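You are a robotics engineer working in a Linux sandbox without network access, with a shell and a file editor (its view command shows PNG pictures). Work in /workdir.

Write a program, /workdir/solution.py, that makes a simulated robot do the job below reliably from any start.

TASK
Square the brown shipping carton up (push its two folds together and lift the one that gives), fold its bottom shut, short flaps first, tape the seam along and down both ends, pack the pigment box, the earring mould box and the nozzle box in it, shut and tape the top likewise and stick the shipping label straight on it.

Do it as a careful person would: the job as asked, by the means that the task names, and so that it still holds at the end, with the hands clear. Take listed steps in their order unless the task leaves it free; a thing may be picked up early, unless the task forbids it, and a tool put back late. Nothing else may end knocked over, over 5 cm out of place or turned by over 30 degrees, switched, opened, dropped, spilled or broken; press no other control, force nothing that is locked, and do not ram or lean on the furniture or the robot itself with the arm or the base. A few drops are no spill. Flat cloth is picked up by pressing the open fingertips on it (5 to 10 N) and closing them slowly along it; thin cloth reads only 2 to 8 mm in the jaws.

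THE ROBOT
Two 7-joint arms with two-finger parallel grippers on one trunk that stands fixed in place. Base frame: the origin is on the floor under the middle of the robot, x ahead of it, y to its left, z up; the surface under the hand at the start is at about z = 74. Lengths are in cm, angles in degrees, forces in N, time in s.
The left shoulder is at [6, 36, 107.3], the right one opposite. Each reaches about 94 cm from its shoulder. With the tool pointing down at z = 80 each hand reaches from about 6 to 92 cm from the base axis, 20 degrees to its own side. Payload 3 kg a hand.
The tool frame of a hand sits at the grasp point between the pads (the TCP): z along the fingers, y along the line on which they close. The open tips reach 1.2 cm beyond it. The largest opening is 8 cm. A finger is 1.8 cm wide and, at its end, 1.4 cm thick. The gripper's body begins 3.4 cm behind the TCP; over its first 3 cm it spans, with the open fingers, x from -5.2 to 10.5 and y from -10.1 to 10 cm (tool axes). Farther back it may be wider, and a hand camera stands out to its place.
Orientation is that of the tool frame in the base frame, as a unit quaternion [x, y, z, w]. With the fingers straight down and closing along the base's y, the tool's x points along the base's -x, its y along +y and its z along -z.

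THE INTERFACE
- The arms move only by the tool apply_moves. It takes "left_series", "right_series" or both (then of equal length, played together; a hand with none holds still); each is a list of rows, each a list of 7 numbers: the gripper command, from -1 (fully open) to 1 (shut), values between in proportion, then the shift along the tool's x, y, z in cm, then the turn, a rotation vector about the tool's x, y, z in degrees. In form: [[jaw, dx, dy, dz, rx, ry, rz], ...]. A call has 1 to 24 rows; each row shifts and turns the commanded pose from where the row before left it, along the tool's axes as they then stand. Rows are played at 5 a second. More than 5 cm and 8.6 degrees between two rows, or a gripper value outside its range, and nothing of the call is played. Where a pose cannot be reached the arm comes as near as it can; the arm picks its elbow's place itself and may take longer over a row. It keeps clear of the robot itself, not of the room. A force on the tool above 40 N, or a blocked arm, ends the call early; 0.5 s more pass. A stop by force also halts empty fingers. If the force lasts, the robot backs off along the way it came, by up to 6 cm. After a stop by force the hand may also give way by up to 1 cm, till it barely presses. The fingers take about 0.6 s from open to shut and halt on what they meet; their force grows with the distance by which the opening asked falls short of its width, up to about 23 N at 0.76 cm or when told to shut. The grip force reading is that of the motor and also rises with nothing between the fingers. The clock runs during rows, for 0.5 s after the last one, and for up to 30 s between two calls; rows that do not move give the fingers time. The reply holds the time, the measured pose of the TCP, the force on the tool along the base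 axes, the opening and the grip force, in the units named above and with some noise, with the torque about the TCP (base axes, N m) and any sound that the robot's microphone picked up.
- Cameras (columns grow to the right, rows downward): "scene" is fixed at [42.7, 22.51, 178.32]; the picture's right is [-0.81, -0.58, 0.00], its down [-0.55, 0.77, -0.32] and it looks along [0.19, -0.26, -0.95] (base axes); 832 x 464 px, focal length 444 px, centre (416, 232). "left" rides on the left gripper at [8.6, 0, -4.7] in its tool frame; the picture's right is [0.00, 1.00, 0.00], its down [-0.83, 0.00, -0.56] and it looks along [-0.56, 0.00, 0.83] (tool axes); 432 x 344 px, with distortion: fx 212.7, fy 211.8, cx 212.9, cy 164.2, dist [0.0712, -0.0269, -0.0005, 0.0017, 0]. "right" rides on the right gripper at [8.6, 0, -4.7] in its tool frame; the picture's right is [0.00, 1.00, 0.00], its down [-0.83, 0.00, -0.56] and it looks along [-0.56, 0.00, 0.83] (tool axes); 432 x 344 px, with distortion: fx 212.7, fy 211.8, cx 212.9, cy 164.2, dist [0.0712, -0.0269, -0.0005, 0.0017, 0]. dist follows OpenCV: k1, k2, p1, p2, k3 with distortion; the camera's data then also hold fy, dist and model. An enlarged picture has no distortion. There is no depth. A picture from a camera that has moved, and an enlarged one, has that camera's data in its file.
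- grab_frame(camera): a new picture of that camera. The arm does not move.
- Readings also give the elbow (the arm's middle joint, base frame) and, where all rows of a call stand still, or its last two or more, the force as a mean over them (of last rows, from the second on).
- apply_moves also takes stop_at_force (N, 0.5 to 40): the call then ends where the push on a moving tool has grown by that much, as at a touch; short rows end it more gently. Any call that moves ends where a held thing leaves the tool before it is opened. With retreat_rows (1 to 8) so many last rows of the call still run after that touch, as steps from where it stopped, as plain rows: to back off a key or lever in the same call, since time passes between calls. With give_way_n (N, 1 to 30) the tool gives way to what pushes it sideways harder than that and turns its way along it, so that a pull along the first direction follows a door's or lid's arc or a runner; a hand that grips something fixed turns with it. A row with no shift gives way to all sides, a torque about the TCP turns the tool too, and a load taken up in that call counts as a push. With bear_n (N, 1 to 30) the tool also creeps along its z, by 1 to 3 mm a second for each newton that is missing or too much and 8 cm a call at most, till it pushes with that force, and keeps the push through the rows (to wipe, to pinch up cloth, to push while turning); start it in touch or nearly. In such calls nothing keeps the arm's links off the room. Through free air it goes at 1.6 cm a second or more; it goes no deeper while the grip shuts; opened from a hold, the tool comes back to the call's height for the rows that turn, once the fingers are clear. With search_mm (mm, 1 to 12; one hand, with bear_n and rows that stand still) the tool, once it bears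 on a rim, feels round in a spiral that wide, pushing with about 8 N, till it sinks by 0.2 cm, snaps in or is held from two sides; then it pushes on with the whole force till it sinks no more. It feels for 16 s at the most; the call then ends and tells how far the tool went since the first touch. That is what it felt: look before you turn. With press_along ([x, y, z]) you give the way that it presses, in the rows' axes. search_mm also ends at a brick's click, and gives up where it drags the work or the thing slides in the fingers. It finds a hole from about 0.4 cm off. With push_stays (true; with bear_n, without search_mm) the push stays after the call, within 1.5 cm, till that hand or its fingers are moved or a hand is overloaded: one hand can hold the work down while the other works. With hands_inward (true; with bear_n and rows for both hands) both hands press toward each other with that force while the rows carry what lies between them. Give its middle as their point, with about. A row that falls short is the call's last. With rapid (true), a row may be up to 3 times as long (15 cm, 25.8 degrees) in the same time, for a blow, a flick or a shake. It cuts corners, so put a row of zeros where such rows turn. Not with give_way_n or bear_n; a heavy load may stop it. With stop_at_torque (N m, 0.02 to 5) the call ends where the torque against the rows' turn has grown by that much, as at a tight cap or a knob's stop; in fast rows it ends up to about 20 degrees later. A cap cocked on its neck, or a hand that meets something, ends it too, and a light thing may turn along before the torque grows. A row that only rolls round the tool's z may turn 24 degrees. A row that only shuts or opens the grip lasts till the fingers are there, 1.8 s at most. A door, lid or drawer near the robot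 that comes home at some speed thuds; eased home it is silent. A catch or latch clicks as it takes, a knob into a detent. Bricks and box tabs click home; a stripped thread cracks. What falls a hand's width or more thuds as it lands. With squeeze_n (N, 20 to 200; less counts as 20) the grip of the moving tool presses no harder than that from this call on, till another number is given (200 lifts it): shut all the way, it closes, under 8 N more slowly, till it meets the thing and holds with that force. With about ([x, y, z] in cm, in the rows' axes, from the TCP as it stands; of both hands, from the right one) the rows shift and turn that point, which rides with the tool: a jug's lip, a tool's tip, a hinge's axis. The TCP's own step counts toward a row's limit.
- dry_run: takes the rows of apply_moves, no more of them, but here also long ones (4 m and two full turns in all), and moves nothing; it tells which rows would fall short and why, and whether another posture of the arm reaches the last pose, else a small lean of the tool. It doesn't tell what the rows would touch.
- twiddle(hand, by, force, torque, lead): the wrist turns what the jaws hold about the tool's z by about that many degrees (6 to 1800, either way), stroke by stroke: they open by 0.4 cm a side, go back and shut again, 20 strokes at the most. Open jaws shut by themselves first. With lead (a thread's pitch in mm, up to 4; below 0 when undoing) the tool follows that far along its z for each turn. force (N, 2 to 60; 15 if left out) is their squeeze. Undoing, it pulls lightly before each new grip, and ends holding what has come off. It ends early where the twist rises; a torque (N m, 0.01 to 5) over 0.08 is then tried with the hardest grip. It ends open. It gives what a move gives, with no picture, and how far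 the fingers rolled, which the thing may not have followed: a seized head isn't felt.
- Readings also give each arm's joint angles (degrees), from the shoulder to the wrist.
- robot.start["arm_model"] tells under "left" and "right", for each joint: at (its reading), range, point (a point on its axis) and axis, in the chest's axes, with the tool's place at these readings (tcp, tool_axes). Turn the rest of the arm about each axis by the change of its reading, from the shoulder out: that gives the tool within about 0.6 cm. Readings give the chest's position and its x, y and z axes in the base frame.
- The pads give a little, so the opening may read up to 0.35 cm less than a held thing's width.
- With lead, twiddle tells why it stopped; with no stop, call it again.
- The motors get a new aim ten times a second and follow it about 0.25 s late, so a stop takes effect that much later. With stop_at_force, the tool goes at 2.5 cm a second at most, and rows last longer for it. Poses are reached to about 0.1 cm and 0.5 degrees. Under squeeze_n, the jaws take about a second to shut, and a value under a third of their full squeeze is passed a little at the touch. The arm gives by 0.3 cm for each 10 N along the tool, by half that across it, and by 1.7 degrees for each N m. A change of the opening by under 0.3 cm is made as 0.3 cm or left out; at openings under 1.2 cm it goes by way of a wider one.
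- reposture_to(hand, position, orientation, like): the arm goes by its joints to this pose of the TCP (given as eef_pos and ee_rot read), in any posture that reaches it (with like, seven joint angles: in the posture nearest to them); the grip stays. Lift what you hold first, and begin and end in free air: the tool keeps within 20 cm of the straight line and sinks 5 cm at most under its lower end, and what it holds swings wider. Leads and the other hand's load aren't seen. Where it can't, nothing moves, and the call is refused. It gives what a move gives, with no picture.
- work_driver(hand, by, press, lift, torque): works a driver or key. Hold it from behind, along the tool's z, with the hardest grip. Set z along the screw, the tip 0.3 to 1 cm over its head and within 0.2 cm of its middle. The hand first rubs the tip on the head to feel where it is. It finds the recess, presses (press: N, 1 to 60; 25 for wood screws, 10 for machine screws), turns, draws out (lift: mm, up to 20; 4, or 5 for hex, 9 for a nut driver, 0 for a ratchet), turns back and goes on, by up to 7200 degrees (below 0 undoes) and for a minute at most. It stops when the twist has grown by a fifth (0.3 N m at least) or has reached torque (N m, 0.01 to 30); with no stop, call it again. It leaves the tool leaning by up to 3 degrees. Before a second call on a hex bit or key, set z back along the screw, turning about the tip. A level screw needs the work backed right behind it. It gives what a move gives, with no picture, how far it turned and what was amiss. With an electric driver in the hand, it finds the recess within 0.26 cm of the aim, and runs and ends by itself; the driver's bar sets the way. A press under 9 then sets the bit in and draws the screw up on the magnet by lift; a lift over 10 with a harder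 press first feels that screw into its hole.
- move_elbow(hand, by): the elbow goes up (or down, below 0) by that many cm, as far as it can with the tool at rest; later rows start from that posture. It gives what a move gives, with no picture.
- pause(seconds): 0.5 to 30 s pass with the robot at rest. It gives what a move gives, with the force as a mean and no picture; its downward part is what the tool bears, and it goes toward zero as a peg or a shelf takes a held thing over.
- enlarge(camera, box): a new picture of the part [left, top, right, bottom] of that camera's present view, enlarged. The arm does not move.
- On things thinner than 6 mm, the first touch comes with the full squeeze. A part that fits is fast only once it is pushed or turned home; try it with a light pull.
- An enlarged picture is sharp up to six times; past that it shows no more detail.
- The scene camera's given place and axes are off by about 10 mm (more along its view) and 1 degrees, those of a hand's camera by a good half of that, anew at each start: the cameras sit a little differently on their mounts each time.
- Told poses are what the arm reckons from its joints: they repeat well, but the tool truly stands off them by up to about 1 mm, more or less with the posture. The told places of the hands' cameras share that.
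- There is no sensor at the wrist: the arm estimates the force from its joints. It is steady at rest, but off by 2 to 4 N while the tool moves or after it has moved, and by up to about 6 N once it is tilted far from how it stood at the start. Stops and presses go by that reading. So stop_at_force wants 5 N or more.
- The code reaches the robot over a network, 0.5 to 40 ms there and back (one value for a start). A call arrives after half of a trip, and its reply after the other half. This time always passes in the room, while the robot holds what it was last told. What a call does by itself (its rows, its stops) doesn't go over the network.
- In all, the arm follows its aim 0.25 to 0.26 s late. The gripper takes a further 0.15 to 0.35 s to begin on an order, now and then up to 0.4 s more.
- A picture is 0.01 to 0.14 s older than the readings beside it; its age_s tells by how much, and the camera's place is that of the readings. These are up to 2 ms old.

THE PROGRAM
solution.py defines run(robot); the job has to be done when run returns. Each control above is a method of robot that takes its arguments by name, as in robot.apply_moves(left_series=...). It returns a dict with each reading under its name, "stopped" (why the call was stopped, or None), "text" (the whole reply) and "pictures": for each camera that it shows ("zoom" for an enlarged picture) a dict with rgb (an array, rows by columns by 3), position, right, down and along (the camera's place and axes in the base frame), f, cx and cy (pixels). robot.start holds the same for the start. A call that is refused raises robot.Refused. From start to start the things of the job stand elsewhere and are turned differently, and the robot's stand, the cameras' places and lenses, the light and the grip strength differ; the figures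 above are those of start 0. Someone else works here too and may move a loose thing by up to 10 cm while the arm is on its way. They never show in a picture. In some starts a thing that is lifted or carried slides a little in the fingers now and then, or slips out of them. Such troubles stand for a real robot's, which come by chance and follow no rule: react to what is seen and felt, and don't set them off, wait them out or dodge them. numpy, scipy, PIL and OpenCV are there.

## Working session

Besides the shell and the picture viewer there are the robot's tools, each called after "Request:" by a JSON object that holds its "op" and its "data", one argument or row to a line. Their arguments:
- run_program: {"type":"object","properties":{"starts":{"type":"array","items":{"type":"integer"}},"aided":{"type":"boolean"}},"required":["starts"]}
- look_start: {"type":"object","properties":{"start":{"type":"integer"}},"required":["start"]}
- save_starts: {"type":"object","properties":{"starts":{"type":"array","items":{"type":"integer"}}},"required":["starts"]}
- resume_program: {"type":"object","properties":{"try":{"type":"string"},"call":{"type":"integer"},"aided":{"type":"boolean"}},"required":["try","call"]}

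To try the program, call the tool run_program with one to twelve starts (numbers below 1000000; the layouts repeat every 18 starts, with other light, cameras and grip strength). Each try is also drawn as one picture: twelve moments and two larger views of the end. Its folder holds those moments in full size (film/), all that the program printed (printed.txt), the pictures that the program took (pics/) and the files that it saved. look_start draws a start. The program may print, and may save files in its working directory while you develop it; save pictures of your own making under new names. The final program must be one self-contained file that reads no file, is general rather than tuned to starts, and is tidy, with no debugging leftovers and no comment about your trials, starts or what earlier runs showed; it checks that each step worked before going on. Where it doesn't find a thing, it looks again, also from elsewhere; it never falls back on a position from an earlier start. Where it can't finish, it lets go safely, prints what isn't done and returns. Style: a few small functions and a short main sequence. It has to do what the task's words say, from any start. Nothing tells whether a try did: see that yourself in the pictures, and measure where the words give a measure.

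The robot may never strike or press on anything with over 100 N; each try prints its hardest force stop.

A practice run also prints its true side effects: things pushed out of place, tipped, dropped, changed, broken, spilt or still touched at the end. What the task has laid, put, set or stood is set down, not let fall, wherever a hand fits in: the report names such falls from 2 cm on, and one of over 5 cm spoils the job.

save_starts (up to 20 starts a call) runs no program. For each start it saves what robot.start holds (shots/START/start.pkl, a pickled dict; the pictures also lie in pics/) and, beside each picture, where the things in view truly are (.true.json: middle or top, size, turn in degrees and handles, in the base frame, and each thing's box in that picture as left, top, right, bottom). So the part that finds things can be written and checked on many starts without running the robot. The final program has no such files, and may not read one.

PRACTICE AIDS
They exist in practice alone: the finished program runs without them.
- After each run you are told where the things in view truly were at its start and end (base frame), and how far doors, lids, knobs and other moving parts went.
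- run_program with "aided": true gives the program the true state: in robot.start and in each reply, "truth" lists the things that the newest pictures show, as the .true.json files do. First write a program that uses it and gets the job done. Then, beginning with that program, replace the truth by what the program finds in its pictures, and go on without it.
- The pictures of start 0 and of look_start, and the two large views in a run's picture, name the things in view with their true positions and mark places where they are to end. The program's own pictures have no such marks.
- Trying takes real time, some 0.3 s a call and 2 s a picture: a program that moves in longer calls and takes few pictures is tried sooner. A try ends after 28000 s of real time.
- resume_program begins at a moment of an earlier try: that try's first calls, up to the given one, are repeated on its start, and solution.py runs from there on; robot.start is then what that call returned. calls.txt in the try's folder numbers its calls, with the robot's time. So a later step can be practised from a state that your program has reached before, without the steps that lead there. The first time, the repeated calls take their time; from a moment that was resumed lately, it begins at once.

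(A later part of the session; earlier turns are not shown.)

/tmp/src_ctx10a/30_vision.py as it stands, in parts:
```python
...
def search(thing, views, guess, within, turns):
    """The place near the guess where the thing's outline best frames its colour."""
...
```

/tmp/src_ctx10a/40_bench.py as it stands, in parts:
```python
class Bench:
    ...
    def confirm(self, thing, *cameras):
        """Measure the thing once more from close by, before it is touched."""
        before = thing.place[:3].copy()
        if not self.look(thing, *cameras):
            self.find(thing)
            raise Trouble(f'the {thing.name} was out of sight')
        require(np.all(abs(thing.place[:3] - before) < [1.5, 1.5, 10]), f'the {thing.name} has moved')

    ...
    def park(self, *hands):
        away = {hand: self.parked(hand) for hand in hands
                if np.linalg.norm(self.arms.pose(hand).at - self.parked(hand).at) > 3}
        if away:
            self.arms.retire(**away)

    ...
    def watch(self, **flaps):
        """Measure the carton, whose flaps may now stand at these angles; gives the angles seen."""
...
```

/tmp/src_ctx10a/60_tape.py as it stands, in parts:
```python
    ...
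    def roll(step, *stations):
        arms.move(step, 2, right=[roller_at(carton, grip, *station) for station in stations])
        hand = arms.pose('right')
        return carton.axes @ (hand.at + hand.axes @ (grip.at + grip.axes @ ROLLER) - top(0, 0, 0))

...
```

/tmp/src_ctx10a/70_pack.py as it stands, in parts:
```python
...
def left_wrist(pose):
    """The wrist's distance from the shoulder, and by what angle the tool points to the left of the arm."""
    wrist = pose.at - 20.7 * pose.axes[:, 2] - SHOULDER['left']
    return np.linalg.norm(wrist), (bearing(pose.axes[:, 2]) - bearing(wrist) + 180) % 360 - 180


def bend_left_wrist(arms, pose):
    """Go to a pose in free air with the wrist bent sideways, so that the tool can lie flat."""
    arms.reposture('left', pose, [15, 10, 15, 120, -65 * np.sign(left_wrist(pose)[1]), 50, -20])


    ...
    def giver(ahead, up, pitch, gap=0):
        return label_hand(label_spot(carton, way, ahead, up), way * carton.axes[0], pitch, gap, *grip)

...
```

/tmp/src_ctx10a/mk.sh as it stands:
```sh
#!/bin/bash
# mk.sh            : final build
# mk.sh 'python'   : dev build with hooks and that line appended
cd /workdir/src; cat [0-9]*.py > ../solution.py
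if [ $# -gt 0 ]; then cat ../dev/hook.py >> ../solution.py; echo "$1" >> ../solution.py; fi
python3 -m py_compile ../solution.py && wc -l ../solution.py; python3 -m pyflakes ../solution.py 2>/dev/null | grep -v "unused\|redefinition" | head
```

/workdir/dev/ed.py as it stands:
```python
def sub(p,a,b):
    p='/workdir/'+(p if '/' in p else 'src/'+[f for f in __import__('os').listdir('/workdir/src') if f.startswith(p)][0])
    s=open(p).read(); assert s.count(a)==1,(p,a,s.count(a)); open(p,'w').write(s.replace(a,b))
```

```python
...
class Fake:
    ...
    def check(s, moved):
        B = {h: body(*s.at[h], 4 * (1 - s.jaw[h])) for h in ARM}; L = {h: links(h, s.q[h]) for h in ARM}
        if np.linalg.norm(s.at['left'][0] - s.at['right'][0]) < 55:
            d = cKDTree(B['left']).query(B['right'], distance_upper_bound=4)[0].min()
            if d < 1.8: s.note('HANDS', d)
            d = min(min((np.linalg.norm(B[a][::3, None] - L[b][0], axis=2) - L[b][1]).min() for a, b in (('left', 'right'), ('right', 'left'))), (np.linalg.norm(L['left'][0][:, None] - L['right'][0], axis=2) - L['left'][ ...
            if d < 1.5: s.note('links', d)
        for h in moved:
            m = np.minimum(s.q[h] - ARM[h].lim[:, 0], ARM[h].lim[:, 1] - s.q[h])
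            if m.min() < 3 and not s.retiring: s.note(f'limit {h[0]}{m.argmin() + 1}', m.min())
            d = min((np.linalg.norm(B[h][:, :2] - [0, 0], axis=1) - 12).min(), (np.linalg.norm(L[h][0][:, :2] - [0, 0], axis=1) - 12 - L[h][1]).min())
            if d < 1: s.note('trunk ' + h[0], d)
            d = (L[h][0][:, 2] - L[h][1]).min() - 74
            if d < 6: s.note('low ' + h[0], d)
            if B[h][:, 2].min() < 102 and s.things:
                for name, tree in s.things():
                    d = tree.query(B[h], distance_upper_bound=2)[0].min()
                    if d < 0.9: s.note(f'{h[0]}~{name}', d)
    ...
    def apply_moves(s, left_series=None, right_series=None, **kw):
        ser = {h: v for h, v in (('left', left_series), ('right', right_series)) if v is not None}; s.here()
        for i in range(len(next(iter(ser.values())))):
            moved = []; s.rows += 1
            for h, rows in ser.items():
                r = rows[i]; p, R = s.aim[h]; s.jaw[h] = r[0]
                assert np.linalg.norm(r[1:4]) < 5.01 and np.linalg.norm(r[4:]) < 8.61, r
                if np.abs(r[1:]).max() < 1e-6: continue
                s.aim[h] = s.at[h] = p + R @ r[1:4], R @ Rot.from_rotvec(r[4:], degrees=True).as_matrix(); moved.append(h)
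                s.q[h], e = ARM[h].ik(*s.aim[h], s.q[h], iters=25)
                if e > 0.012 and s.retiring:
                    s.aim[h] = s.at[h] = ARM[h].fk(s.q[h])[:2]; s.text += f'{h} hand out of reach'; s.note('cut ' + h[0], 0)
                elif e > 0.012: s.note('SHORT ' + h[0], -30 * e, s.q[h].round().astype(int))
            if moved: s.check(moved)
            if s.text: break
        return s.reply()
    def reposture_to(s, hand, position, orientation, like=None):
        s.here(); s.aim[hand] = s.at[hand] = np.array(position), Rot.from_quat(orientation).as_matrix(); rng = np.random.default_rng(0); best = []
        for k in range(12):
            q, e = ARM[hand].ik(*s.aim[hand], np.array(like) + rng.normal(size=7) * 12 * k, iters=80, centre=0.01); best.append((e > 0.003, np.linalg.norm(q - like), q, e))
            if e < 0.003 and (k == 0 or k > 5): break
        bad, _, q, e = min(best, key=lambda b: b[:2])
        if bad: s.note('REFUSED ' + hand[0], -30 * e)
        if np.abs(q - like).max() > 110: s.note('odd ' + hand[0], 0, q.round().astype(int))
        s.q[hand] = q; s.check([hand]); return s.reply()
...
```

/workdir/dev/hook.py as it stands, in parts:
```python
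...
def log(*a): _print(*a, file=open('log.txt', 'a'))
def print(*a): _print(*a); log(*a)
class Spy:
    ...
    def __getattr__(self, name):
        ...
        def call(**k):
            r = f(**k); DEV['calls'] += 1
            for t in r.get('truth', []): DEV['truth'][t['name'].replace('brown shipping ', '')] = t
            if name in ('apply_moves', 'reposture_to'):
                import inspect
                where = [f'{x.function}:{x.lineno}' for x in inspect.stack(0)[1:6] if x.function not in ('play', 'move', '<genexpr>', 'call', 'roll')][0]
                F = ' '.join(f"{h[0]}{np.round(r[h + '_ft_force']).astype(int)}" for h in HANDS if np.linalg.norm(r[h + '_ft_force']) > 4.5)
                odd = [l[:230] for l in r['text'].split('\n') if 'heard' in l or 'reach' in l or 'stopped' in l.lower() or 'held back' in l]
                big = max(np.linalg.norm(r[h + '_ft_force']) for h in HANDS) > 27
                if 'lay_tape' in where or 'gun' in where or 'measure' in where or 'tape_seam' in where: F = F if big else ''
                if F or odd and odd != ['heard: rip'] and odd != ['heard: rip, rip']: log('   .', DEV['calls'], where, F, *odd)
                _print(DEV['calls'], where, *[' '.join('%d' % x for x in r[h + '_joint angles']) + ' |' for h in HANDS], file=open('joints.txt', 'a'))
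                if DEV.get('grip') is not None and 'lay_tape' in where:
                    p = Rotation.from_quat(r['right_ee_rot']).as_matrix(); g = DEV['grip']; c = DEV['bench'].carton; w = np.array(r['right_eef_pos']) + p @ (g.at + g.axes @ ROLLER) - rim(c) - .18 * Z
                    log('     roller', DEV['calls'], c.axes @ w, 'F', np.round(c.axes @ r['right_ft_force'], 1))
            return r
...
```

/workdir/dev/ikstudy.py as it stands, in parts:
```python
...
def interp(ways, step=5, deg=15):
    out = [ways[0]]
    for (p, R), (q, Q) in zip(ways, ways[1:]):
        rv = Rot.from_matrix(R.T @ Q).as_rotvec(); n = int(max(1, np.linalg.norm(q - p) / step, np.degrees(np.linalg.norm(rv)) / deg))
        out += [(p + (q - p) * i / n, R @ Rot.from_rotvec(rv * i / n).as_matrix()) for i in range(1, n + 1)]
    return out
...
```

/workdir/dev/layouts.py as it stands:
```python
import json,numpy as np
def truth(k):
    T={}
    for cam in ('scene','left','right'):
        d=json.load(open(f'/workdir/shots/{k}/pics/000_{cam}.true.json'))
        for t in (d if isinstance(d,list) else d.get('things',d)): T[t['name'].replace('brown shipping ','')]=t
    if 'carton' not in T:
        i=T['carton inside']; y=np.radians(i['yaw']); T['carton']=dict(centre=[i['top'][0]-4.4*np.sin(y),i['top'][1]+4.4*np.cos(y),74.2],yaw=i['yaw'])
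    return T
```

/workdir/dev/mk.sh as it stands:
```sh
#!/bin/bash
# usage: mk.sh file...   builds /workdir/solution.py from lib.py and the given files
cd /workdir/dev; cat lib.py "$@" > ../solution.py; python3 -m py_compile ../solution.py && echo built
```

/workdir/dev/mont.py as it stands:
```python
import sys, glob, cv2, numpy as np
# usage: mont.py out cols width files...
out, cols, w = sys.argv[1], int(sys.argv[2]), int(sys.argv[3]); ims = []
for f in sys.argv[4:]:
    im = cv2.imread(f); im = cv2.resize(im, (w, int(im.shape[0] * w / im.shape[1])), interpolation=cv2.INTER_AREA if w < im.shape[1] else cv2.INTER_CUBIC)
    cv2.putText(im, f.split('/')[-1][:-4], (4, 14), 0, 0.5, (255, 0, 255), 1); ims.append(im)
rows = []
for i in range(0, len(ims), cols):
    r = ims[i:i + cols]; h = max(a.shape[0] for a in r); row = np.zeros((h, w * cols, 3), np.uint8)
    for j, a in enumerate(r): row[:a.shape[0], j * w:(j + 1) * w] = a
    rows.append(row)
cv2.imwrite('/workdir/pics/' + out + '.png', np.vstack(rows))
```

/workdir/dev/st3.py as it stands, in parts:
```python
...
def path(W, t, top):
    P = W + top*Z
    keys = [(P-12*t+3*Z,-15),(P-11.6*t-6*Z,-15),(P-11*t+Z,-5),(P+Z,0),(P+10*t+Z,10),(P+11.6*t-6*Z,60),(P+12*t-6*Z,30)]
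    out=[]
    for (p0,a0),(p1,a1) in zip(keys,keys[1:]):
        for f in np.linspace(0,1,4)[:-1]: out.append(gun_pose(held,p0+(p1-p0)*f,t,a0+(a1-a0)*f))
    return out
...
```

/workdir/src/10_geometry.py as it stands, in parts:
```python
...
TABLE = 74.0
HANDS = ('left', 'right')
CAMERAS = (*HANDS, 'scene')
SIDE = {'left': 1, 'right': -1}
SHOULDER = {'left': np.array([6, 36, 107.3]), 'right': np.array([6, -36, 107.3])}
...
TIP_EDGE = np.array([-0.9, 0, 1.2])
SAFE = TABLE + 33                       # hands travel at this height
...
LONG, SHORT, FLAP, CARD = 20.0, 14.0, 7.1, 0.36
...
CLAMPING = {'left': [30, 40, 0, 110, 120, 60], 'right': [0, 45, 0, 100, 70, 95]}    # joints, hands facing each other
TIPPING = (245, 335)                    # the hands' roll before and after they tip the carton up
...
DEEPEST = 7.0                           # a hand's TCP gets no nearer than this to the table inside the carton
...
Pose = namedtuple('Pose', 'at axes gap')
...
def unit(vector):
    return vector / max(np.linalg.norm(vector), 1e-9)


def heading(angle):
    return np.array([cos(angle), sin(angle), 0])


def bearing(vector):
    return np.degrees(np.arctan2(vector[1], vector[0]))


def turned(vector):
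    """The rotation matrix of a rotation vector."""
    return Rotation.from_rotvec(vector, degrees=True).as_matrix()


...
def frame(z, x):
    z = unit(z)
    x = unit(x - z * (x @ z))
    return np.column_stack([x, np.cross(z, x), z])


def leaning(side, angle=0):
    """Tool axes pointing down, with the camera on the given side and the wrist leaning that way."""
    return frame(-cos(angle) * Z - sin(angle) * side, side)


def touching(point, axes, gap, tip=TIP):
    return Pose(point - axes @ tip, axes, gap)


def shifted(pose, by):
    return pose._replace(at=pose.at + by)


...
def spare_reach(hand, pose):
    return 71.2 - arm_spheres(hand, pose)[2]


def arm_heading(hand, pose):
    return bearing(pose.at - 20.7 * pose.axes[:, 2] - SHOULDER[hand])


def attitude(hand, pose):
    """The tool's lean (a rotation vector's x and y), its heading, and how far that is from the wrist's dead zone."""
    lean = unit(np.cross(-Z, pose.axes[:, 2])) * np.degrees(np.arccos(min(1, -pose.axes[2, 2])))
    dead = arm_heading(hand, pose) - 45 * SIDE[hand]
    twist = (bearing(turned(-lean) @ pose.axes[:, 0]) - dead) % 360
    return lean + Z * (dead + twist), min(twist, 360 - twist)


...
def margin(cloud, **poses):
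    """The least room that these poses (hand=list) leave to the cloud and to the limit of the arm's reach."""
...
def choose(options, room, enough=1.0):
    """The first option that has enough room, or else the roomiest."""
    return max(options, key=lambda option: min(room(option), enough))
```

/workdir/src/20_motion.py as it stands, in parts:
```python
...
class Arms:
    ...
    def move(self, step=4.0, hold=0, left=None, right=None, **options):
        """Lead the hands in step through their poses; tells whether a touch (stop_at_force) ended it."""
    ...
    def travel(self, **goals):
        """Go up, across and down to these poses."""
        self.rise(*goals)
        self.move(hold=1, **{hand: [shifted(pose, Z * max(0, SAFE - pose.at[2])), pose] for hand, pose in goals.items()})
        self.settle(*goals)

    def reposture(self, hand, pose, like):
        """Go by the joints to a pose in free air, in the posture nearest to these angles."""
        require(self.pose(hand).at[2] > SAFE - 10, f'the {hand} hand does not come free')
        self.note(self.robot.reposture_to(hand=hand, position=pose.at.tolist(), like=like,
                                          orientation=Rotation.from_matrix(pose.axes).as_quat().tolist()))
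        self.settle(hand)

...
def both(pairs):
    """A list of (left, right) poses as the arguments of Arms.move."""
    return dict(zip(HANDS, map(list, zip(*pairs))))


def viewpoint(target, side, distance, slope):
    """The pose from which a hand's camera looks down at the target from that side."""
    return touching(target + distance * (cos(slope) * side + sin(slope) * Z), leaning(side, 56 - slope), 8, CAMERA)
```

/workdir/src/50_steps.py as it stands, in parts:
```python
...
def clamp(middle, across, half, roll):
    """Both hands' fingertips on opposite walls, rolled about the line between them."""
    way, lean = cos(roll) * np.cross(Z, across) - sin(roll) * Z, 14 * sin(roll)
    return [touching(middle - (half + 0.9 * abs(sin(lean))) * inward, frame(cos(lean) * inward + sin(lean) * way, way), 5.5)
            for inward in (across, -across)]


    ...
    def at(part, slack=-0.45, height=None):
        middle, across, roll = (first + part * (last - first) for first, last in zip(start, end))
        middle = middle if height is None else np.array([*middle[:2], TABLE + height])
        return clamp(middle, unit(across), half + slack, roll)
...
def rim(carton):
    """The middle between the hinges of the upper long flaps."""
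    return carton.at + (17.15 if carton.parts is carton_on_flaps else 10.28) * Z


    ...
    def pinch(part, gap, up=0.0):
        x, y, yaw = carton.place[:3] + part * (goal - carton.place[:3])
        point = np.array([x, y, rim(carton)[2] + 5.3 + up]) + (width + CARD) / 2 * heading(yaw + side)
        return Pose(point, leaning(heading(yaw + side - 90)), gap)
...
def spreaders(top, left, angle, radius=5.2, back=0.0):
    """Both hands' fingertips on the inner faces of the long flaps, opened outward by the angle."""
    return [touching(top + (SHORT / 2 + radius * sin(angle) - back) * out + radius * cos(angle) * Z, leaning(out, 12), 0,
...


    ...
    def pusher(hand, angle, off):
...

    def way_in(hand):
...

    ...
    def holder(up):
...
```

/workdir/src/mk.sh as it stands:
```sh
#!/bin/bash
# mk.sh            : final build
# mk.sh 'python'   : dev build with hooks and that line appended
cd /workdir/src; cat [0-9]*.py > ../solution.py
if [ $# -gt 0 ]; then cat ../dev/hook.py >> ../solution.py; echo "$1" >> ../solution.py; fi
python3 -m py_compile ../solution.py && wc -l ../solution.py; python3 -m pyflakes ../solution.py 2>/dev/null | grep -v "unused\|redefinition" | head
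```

```bash
cd /workdir && python3 - <<'EOF'
import sys; sys.path.insert(0,'dev')
from ed import sub
sub('70', '''def left_wrist(pose):
    """The wrist's distance from the shoulder, and by what angle the tool points to the left of the arm."""
    wrist = pose.at - 20.7 * pose.axes[:, 2] - SHOULDER['left']
    return np.linalg.norm(wrist), (bearing(pose.axes[:, 2]) - bearing(wrist) + 180) % 360 - 180


''', '')
sub('70', "left_wrist(pose)[1]), 50", "left_bend(pose)), 50")
sub('70', '''        distance, aside = left_wrist(taking)
        return min(distance - 32, (abs(aside) - 35) / 5, margin(cloud, left=[taking, laying]) - 1)''',
'''        distance = np.linalg.norm(wrist_of(taking) - SHOULDER['left'])
        return min(distance - 32, (abs(left_bend(taking)) - 35) / 5, margin(cloud, left=[taking, laying]) - 1)''')
sub('70', "left_wrist(at(0, 0, 3, swing))[1] > 0", "left_bend(at(0, 0, 3, swing)) > 0")
sub('10', '''def arm_heading(hand, pose):
    return bearing(pose.at - 20.7 * pose.axes[:, 2] - SHOULDER[hand])
''', '''def left_bend(pose):
    """By what angle the left tool points to the left of its arm; a flat tool can't lie in line with the arm."""
    return (bearing(pose.axes[:, 2]) - bearing(wrist_of(pose) - SHOULDER['left']) + 180) % 360 - 180
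''')
sub('10', "dead = arm_heading(hand, pose) - 45", "dead = bearing(wrist_of(pose) - SHOULDER[hand]) - 45")
sub('10', '''def arm_spheres(hand, pose):''', '''def wrist_of(pose):
    return pose.at - 20.7 * pose.axes[:, 2]


def arm_spheres(hand, pose):''')
sub('10', '''    wrist = pose.at - 20.7 * pose.axes[:, 2]
    wrist = wrist + 8.8 * frame(pose.axes[:, 2], SHOULDER[hand] - wrist)[:, 0]
''', '''    wrist = wrist_of(pose) + 8.8 * frame(pose.axes[:, 2], SHOULDER[hand] - wrist_of(pose))[:, 0]
''')
sub('10', "    return 71.2 - arm_spheres(hand, pose)[2]", "    return REACH - arm_spheres(hand, pose)[2]")
sub('10', "least = min(least, 71.2 - stretch,", "least = min(least, REACH - stretch,")
sub('10', "SAFE = TABLE + 33 ", "REACH = 71.2                            # from the shoulder to the wrist\nSAFE = TABLE + 33 ")

# swivel
sub('50', '''def face_each_other(bench, across, half, roll):
    """Bring the hands to both sides above the carton, in the posture in which they can roll."""
    for hand, pose in zip(HANDS, clamp(bench.carton.at + 32 * Z, across, half + 5, roll)):
        bench.arms.reposture(hand, pose, [*CLAMPING[hand], roll - 240])
    bench.arms.move(**both([clamp(bench.carton.at + 22 * Z, across, half + 3, roll)]))
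    bench.confirm(bench.carton, *CAMERAS)
''', '''def handy_turn(middle, across, half):
    """By how much the carton has to be turned before the left wrist can get into the clamp."""
    bend = left_bend(clamp(middle, across, half, 180)[0])
    return 0 if bend < -26 else -(bend + 38) / 1.5


def swivel(bench, side, half, height):
    """Turn the carton on the spot, where need be, between fingertips on two walls; side is the right one's bearing."""
    arms, carton = bench.arms, bench.carton
    turn = handy_turn(carton.at, heading(carton.place[2] + side), half)

    def pair(part, slack, up=0):
        across = heading(carton.place[2] + side + part * turn)
        return [touching(carton.at + (half + slack) * out + (height + up) * Z, leaning(out, 25), 5.5, TIP_EDGE)
                for out in (-across, across)]
    if turn:
        arms.travel(**dict(zip(HANDS, pair(0, 3, 10))))
        bench.confirm(carton, *CAMERAS)
        arms.move(**both([pair(0, 1.5)]))
        arms.move(0.7, 2, **both(pair(part, -0.15) for part in np.linspace(0, 1, 13)))
        arms.move(2, **both([pair(1, 1.5), pair(1, 3, 10)]))
        carton.place[2] += turn
        bench.watch()


def face_each_other(bench, side, half, height, roll):
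    """Bring the hands to both sides above the carton, in the posture in which they can roll."""
    swivel(bench, side, half, height)
    across = heading(bench.carton.place[2] + side)
    for hand, pose in zip(HANDS, clamp(bench.carton.at + 32 * Z, across, half + 5, roll)):
        bench.arms.reposture(hand, pose, [*CLAMPING[hand], roll - 240])
    bench.arms.move(**both([clamp(bench.carton.at + 22 * Z, across, half + 3, roll)]))
    bench.confirm(bench.carton, *CAMERAS)
''')
sub('50', "    face_each_other(bench, carton.axes[0], LONG / 2, TIPPING[0])\n", "    face_each_other(bench, 0, LONG / 2 + CARD, 10, TIPPING[0])\n")
sub('50', "    face_each_other(bench, -carton.axes[1], half, 90)\n", "    face_each_other(bench, -90, half, 13, 90)\n")
sub('50', '''        pairs = [clamp(spot + 2.14 * X + 12 * Z, -Y, LONG / 2 + 2, TIPPING[1]), clamp(spot + 11.4 * Z, -left, SHORT / 2 + 2, 90),
                 clamp(spot + 6.2 * Z, -left, SHORT / 2 + 2, 270), spreaders(spot + 17 * Z, left, 0, 10, 1)]
''', '''        across = turned(handy_turn(spot, -left, SHORT / 2) * Z) @ -left
        pairs = [clamp(spot + 2.14 * X + 12 * Z, -Y, LONG / 2 + 2, TIPPING[1]), clamp(spot + 11.4 * Z, across, SHORT / 2 + 2, 90),
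                 clamp(spot + 6.2 * Z, across, SHORT / 2 + 2, 270), spreaders(spot + 17 * Z, left, 0, 10, 1)]
''')
# bring
sub('50', '''    bench.confirm(carton, *CAMERAS)
    arms.move(right=pinch(0, 4))
''', '''    bench.confirm(carton, *CAMERAS)
    bench.park('left')
    arms.move(right=pinch(0, 4))
''')
# pushers
sub('50', '''    def pusher(hand, angle, off):
        out, (ahead, side, lean) = SIDE[hand] * carton.axes[1], (5, 55, 45) if hand == 'left' else (-3, -90, 50)
        axes = leaning(heading(carton.place[2] + side), np.interp(angle, [50, 90], [lean, 30]))
''', '''    def pusher(hand, angle, off):
        out, (ahead, side, lean) = SIDE[hand] * carton.axes[1], (5, 55, 45) if hand == in_front else (-4.5, 90, 50)
        axes = leaning(heading(carton.place[2] + SIDE[hand] * side), np.interp(angle, [50, 90], [lean, 30]))
''')
sub('50', '''    arms.travel(left=way_in('left')[0], right=holder(12))
''', '''    in_front = 'left'
    if spare_reach('left', pusher('left', 90, 0)) < 1:
        in_front = 'right'
    arms.travel(left=way_in('left')[0], right=holder(12))
''')
# grip views
sub('60', '''    hand, views = bench.arms.pose('right'), []
    for turn in (75, 115):
        bench.arms.move(hold=2, left=viewpoint(hand.at + 2 * Z, heading(max(bench.carton.place[2], 12) + turn), 29, 18))
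''', '''    hand, views = bench.arms.pose('right'), []

    def beside(turn):
        return viewpoint(hand.at + 2 * Z, heading(bench.carton.place[2] + turn), 29, 18)
    first = choose(range(75, 116, 5), lambda turn: spare_reach('left', beside(turn)))
    for turn in (first, first + 40):
        bench.arms.move(hold=2, left=beside(turn))
''')
# packing
sub('70', "[leaning(side, 25), leaning(side, 15)] + [turned(lean * toward_shoulder) @ leaning(side) for lean in (0, 10, 20, 30)]:",
          "[leaning(side, lean) for lean in (0, 15, 25)] + [turned(lean * toward_shoulder) @ leaning(side) for lean in (10, 20, 30)]:")
sub('70', "            reach = 68 - max(arm_spheres(arm, Pose(spot + 12 * Z, leaning(X), 4))[2] for arm in (hand, 'right'))\n",
          "            reach = min(spare_reach(arm, Pose(spot + 12 * Z, leaning(X), 4)) for arm in (hand, 'right')) - 3\n")
sub('70', "options.append((max(round(sinks), 2), min(free, reach, room), place[:3], hand, grasp))", "options.append((max(np.ceil(sinks - 0.1), 2), min(free, reach, room, twist), place[:3], hand, grasp))")
sub('70', "            sinks = DEEPEST", "            twist = (attitude(hand, grasp)[1] - 25) / 5\n            sinks = DEEPEST")
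sub('70', "min(9.7 + corners[:, 0].min(), 3.8)", "min(LONG / 2 + corners[:, 0].min(), 3.8)")
sub('90', "'nozzle box', 1, 3.8)", "'nozzle box', -1, 4.3)")
# label
sub('70', '''    bench.watch()
    bend_left_wrist(arms, giver(-1.6, 22, 35))
''', '''    bench.watch()
    arms.move(right=viewpoint(rim(carton), -carton.axes[1], 45, 40))
    bend_left_wrist(arms, giver(-1.6, 22, 35))
''')
EOF
cd dev && sed -i "s/if d < 1: s.note('trunk/if d < -4: s.note('trunk/; s/s.note('cut ' + h\[0\], 0)/pass/; s/if np.abs(q - like).max() > 110/if np.abs(q - like)[:6].max() > 90/" ghost.py && export OMP_NUM_THREADS=1 && time python3 ghost.py | cut -c1-200
```

```text
== 0 calls 364 rows 2790 0:[59,-2,-77] 1:[62,-13,-77] 2:[59,-17,90] 3:[59,-17,21] 8:[58,-17,21] 12:[58,-29,21] 13:[58,-24,21] 15:[59,-17,21] 19:[58,-17,21]
   14 take_box:1099: SHORT r -0.6 [24 54  9 37 -7 89 25]
   14 lower_into:1115: SHORT r -55.8 [  50   98    6    7  -81  139 -208]; limit r4 1.0; limit r2 1.0
   14 lower_into:1118: SHORT r -58.2 [  60   98   10    7  -77  139 -208]; limit r2 1.0
   14 lower_into:1119: SHORT r -58.2 [  60   98   10    7  -76  140 -208]; limit r2 1.0
   14 lower_into:1121: SHORT r -57.3 [  58   98    9    7  -76  140 -208]; limit r2 1.0
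== 1 calls 377 rows 2845 0:[36,-17,-73] 1:[39,-29,-73] 2:[44,-22,90] 3:[44,-22,35] 8:[43,-22,35] 10:[43,-22,7] 12:[39,-24,7] 13:[35,-14,7] 15:[45,-22,34] 19:[44,-22,34]
   0 lookout:613: SHORT r -2.2 [  8 -61  10 173   9  67 -22]; limit r4 1.0
   5 fold_short_flap:866: HANDS 1.0
   8 take_gun:947: trunk r -5.6
   8 take_gun:950: trunk r -10.0
   8 take_gun:951: trunk r -12.2
   8 tape_seam:1036: trunk r -11.9
   8 tape_seam:1037: trunk r -5.7
   8 lay_gun_down:960: trunk r -14.7
   8 lay_gun_down:961: trunk r -14.7
   8 watch:638<tape_seam: trunk r -14.4
   12 bring:815: limit r4 1.0; SHORT r -3.4 [-22 -66  71 173  70  67  65]
   13 bring:810: limit r4 1.4
   13 bring:813: SHORT r -3.5 [-22 -65  71 173  69  67  65]; limit r4 1.0
   13 bring:815: SHORT r -3.4 [-22 -66  70 173  69  67  65]; limit r4 1.0
   15 bring:815: limit r4 2.8; trunk r -4.5
   16 fold_short_flap:866: HANDS 1.4
   19 take_gun:947: trunk r -5.6
   19 take_gun:950: trunk r -10.0
   19 take_gun:951: trunk r -12.2
   19 tape_seam:1036: trunk r -11.9
   19 tape_seam:1037: trunk r -5.9
   19 lay_tape:1004: links 0.9
   19 lay_tape:1006: links -5.9
   19 lay_tape:1008: links -5.4
   19 lay_tape:1009: links -2.7
   19 lay_gun_down:960: trunk r -14.7
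   19 lay_gun_down:961: trunk r -14.7
   19 watch:638<tape_seam: trunk r -14.3
   22 stick_label:1203: limit r4 1.0; HANDS 1.6
   22 stick_label:1204: HANDS 1.1
   22 stick_label:1207: HANDS 1.7
== 2 calls 360 rows 2750 0:[53,-8,-101] 1:[51,-19,-101] 2:[57,-14,90] 3:[57,-14,26] 8:[56,-15,26] 12:[53,-14,26] 14:[49,-14,26] 15:[59,-16,21] 19:[58,-17,21]
   1 square_up:696: l~tape 0.5
   1 square_up:697: l~tape 0.6
== 3 calls 348 rows 2780 0:[64,-24,-89] 1:[64,-27,-89] 2:[61,-30,90] 3:[61,-30,5] 8:[60,-31,5] 13:[61,-45,5] 15:[61,-20,15] 19:[60,-21,15]
   2 flip:761: l~pigm 0.6
   2 flip:762: l~pigm 0.4
   2 flip:763: l~pigm 0.2
   7 push:896: HANDS 1.6
== 4 calls 348 rows 2665 0:[58,-15,-77] 1:[61,-27,-77] 2:[59,-16,90] 3:[59,-16,21] 8:[58,-16,21] 13:[57,-12,21] 15:[59,-16,21] 19:[58,-16,21]
== 5 calls 359 rows 2782 0:[61,-16,-76] 1:[64,-28,-76] 2:[60,-17,90] 3:[60,-17,20] 8:[59,-17,20] 12:[60,-8,20] 14:[60,-28,20] 15:[60,-17,20] 19:[59,-17,20]
   14 take_box:1103: r~tape 0.5
== 6 calls 370 rows 2934 0:[67,-24,-100] 2:[63,-25,90] 3:[63,-25,8] 8:[62,-25,8] 12:[63,-41,8] 13:[63,-21,8] 14:[63,-16,8] 15:[63,-25,8] 19:[62,-25,8]
   1 square_up:694: SHORT l -0.7 [ 32  54  11  37  -3  86 -62]
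   1 square_up:699: l~tape 0.1
   7 push:896: HANDS 1.6
   18 push:896: HANDS 1.6
== 7 calls 347 rows 2667 0:[58,-7,-101] 1:[55,-18,-101] 2:[59,-15,90] 3:[59,-15,22] 8:[59,-16,22] 12:[53,-13,22] 15:[59,-15,22] 19:[59,-16,22]
   1 square_up:696: l~tape 0.1
   1 square_up:697: l~tape 0.1
   1 square_up:698: l~tape 0.3
   1 square_up:699: l~tape 0.2
== 8 calls 358 rows 2789 0:[56,-13,-75] 1:[59,-24,-75] 2:[59,-20,90] 3:[59,-20,18] 12:[58,-30,18] 13:[54,-10,18] 15:[59,-20,18]
   12 take_box:1103: r~nozz 0.8
== 9 calls 348 rows 2717 0:[58,-15,-102] 1:[55,-27,-102] 2:[56,-14,90] 3:[56,-14,27] 8:[56,-15,27] 12:[57,-32,27] 15:[59,-16,21] 19:[58,-16,21]
   2 flip:761: l~nozz 0.8
   2 flip:762: l~nozz 0.8
   22 stick_label:1203: HANDS 0.7
   22 stick_label:1204: HANDS 0.8
   22 stick_label:1207: HANDS 1.4
   22 stick_label:1208: links 1.4
== 10 calls 360 rows 2865 0:[52,-30,-55] 1:[56,-35,-55] 2:[53,-36,90] 3:[53,-36,6] 8:[52,-36,6] 13:[53,-46,6] 15:[59,-22,16] 19:[58,-22,16]
   0 lookout:613: HANDS 1.4
   0 survey:658: HANDS 1.4
   2 flip:762: l~pigm 0.3
   2 flip:763: l~pigm 0.1
   7 push:896: HANDS 1.6
   8 lay_gun_down:960: trunk r -11.7
   8 lay_gun_down:961: trunk r -11.5
   8 watch:638<tape_seam: trunk r -12.1
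   14 lower_into:1118: limit r7 2.3
== 11 calls 335 rows 2583 0:[57,-11,-97] 1:[56,-23,-97] 2:[58,-16,90] 3:[58,-16,22] 15:[59,-16,21]
   1 square_up:696: l~tape 0.8
== 12 calls 357 rows 2755 0:[52,-11,-86] 1:[53,-23,-86] 2:[57,-16,90] 3:[57,-16,23] 12:[53,-18,23] 13:[53,-13,23] 15:[57,-16,23]
   2 flip:763: l~tape 0.6
   14 take_box:1103: r~tape 0.7
== 13 calls 354 rows 2730 0:[55,-21,-66] 1:[59,-32,-66] 2:[54,-19,90] 3:[54,-19,24] 14:[54,-22,24] 15:[59,-19,18]
   8 take_gun:951: r~labe 0.5
   8 lay_gun_down:961: r~labe 0.5
   19 take_gun:951: r~labe 0.5
   19 lay_gun_down:961: r~labe 0.5
== 14 calls 358 rows 2825 0:[63,-21,-108] 1:[61,-27,-108] 2:[59,-26,90] 3:[59,-26,12] 8:[58,-26,12] 13:[58,-23,12] 14:[58,-28,12] 15:[59,-26,12] 19:[58,-26,12]
== 15 calls 356 rows 2718 0:[54,-3,-112] 1:[49,-14,-112] 2:[54,-12,90] 3:[54,-12,32] 10:[54,-12,21] 12:[48,-20,21] 15:[58,-16,23]
   1 square_up:696: l~tape 0.3
   1 square_up:697: l~tape 0.2
   1 square_up:698: l~tape 0.7
   1 square_up:699: l~tape 0.7
== 16 calls 368 rows 2877 0:[60,-20,-96] 1:[58,-32,-96] 2:[57,-23,90] 3:[57,-23,18] 8:[56,-23,18] 12:[56,-27,18] 13:[56,-22,18] 14:[56,-17,18] 15:[57,-23,18] 19:[56,-23,18]
== 17 calls 347 rows 2641 0:[44,3,-83] 1:[45,-9,-83] 2:[50,-12,90] 3:[50,-12,35] 8:[49,-13,35] 10:[49,-13,18] 15:[52,-16,31] 19:[51,-17,31]
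   22 stick_label:1208: trunk l -4.9
   23 watch:638<check_label: trunk l -4.9
real	2m43.656s
user	5m19.413s
sys	0m0.210s
```

```bash
cd /workdir && python3 - <<'EOF'
import sys; sys.path.insert(0,'dev')
from ed import sub
sub('10', '''def spare_reach(hand, pose):
    return REACH - arm_spheres(hand, pose)[2]
''', '''def spare_reach(hand, pose):
    stretch = arm_spheres(hand, pose)[2]
    return min(stretch - REACH[0], REACH[1] - stretch)


def raised(hand, pose):
    """The pose lifted to the height of travel, and drawn in where the arm would be stretched there."""
    pose = shifted(pose, Z * max(0, SAFE - pose.at[2]))
    return shifted(pose, unit(SHOULDER[hand] - wrist_of(pose)) * max(0, arm_spheres(hand, pose)[2] + 1.5 - REACH[1]))
''')
sub('10', "REACH = 71.2                            # from the shoulder to the wrist", "REACH = (22.5, 71.2)                    # least and most, from the shoulder to the wrist")
sub('10', '''            centres, radii, stretch = arm_spheres(hand, pose)
            least = min(least, REACH - stretch, np.min(cloud.query(centres)[0] - radii))
''', '''            centres, radii, _ = arm_spheres(hand, pose)
            least = min(least, spare_reach(hand, pose), np.min(cloud.query(centres)[0] - radii))
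''')
sub('20', '''        low = {hand: shifted(self.aim[hand], Z * (SAFE - self.aim[hand].at[2]))
               for hand in hands if self.aim[hand].at[2] < SAFE - 3}
''', '''        low = {hand: raised(hand, self.aim[hand]) for hand in hands if self.aim[hand].at[2] < SAFE - 3}
''')
sub('20', "[shifted(pose, Z * max(0, SAFE - pose.at[2])), pose]", "[raised(hand, pose), pose]")
sub('70', "            reach = min(spare_reach(arm, Pose(spot + 12 * Z, leaning(X), 4)) for arm in (hand, 'right')) - 3\n",
          "            reach = min(spare_reach(arm, Pose(spot + ahead * carton.axes[0] + 15 * Z, leaning(X), 4))\n                        for arm, ahead in ((hand, 4), ('right', -11))) - 1\n")
sub('40', "viewpoint(middle, side, 42, 45)", "viewpoint(middle, side, 44, 45)")
EOF
cd dev && export OMP_NUM_THREADS=1 && time python3 ghost.py 0 1 6 10 17 4| cut -c1-200; python3 mont.py lay 3 560 ../shots/{3,6,10,14,16,13}/pics/000_scene.png
```

```text
== 0 calls 361 rows 2807 0:[59,-2,-77] 1:[62,-13,-77] 2:[59,-17,90] 3:[59,-17,21] 8:[58,-17,21] 12:[58,-29,21] 13:[58,-24,21] 15:[59,-17,21] 19:[58,-17,21]
== 1 calls 364 rows 2741 0:[36,-17,-73] 1:[39,-29,-73] 2:[44,-22,90] 3:[44,-22,35] 8:[43,-22,35] 10:[43,-22,7] 12:[39,-9,7] 15:[45,-22,34] 19:[44,-22,34]
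   0 lookout:619: SHORT r -2.2 [  8 -61  10 173   9  67 -22]; limit r4 1.0
   8 take_gun:953: trunk r -5.6
   8 take_gun:956: trunk r -10.0
   8 take_gun:957: trunk r -12.2
   8 tape_seam:1042: trunk r -11.9
   8 tape_seam:1043: trunk r -5.7
   8 lay_gun_down:966: trunk r -14.7
   8 lay_gun_down:967: trunk r -14.7
   8 watch:644<tape_seam: trunk r -14.4
   15 bring:821: trunk r -4.4
   19 take_gun:953: trunk r -5.6
   19 take_gun:956: trunk r -10.0
   19 take_gun:957: trunk r -12.2
   19 tape_seam:1042: trunk r -11.9
   19 tape_seam:1043: trunk r -5.9
   19 lay_tape:1010: links 0.9
   19 lay_tape:1012: links -5.9
   19 lay_tape:1014: links -5.4
   19 lay_tape:1015: links -2.7
   19 lay_gun_down:966: trunk r -14.7
   19 lay_gun_down:967: trunk r -14.7
   19 watch:644<tape_seam: trunk r -14.3
   22 stick_label:1210: limit r4 1.0; HANDS 1.6
   22 stick_label:1211: HANDS 1.1
   22 stick_label:1214: HANDS 1.7
== 6 calls 370 rows 2933 0:[67,-24,-100] 2:[63,-25,90] 3:[63,-25,8] 8:[62,-25,8] 12:[63,-41,8] 13:[63,-21,8] 14:[63,-16,8] 15:[63,-25,8] 19:[62,-25,8]
   1 square_up:705: l~tape 0.1
   7 push:902: HANDS 1.6
   18 push:902: HANDS 1.6
== 10 calls 360 rows 2868 0:[52,-30,-55] 1:[56,-35,-55] 2:[53,-36,90] 3:[53,-36,6] 8:[52,-36,6] 13:[53,-46,6] 15:[59,-22,16] 19:[58,-22,16]
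   0 lookout:619: HANDS 1.4
   0 survey:664: HANDS 1.4
   2 flip:768: l~pigm 0.3
   2 flip:769: l~pigm 0.1
   7 push:902: HANDS 1.6
   8 lay_gun_down:966: trunk r -11.7
   8 lay_gun_down:967: trunk r -11.5
   8 watch:644<tape_seam: trunk r -12.1
   14 lower_into:1125: limit r7 2.3
== 17 calls 347 rows 2643 0:[44,3,-83] 1:[45,-9,-83] 2:[50,-12,90] 3:[50,-12,35] 8:[49,-13,35] 10:[49,-13,18] 15:[52,-16,31] 19:[51,-17,31]
   15 bring:821: trunk r -4.1
   22 stick_label:1215: trunk l -4.9
   23 watch:644<check_label: trunk l -4.9
== 4 calls 348 rows 2652 0:[58,-15,-77] 1:[61,-27,-77] 2:[59,-16,90] 3:[59,-16,21] 8:[58,-16,21] 13:[57,-12,21] 15:[59,-16,21] 19:[58,-16,21]
real	1m4.871s
user	2m7.398s
sys	0m0.163s
```

View /workdir/pics/lay.png

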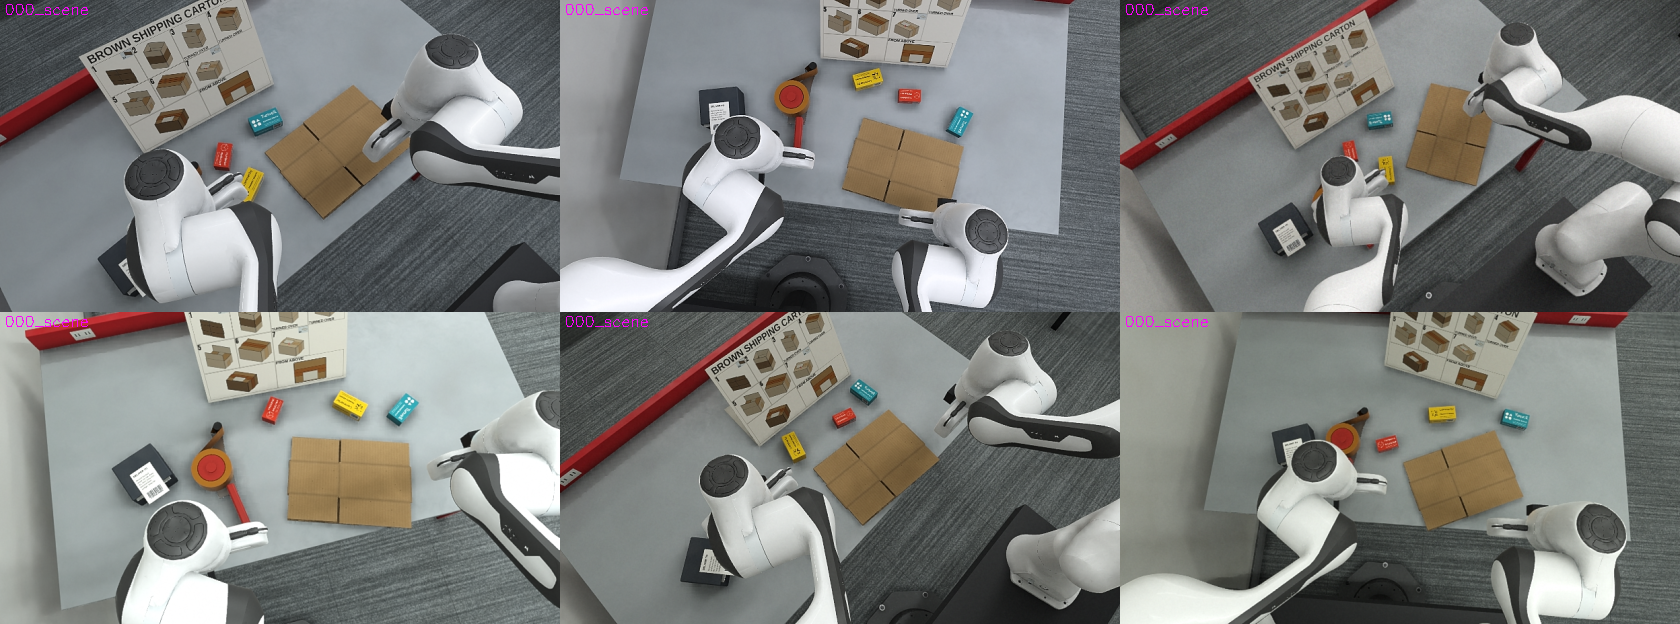

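```bash
cd /workdir && cat > dev/sum.py <<'EOF'
"""sum.py RUNPREFIX... : the notable lines of the logs"""
import sys, glob, re
for pre in sys.argv[1:]:
  for f in sorted(glob.glob(f'/workdir/runs/{pre}*/log.txt')):
    print('#####', f.split('/')[-2]); head = ''; places = []
    for l in open(f):
        l = l.rstrip(); show = False
        if l.startswith('=='): head = l; continue
        if l.startswith('     roller'): continue
        m = re.match(r'  L\d+ (.*?) q([\d.]+) (\[.*?\]) err (\[.*?\])?', l)
        if m:
            e = [float(x) for x in m[4][1:-1].split()] if m[4] else [0, 0, 0]
            show = (float(m[2]) < 0.6 and not (m[1] == 'label' and float(m[2]) < .3)) or (max(map(abs, e[:2])) > (1.2 if 'label f' in l else 0.6) or abs(e[2]) > 3.5) and not re.match(r'  L[12] ', l) and float(m[2]) > .3
            if m[1] == 'carton':
                p = [int(x) for x in m[3][1:-1].split()][:3]
                if not places or max(abs(a - b) for a, b in zip(p, places[-1][1])) > 3: places.append((head.split()[1], p))
        elif ' grip q' in l:
            a, b = [[float(x) for x in t.split()] for t in re.findall(r'\[(.*?)\]', l)] + [[0, 0, 0]] * ('true [' not in l); show = max(abs(x - y) for x, y in zip(a, b)) > .5 or float(re.search(r'q([\d.]+)', l)[1]) < .6
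        elif l.startswith('   .'):
            F = [sum(float(x) ** 2 for x in t.split()) ** .5 for t in re.findall(r'[lr]\[(.*?)\]', l)]
            show = max(F, default=0) > 19 or 'stopped' in l or 'thud' in l or 'held back' in l or ('reach' in l and 'travel:' not in l) or 'crack' in l
        elif l.startswith('  inside'): show = 2 < float(l.split()[-1]) < 16
        else: show = True
        if show:
            if head and head != globals().get('shown'): print(head); shown = head
            print(re.sub(r' out of reach, approached as far as the arm can: row \d+|\(1 is at the shoulder\)|\(the readings are from after the stop\)|; the commanded.*', '', l)[:210])
    print('carton', ' '.join(f'{s}:{p}' for s, p in places).replace(', ', ','))
EOF
python3 dev/sum.py 083_start0; src/mk.sh "TRIES=3"
```

```text
##### 083_start0
== 14 pack the nozzle box call 318 t 580
   . 337 lower_into:1065 r[ 1  2 22]
== 15 bring the carton back call 347 t 632
   . 357 rise:235  stopped in row 5 (right hand): the force on the tool passed its limit at 47 N  (hand on the other arm)
== 16 fold the far top flap call 362 t 662
   . 369 fold_short_flap:826 r[-8 -5 25]
== 23 see it sit straight call 500 t 956
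FINISHED 511
carton 0:[57,0,-77] 1:[62,-13,-77] 2:[59,-16,90] 3:[59,-17,22] 7:[58,-17,12] 12:[58,-29,8] 15:[59,-17,19]
1375 ../solution.py
```

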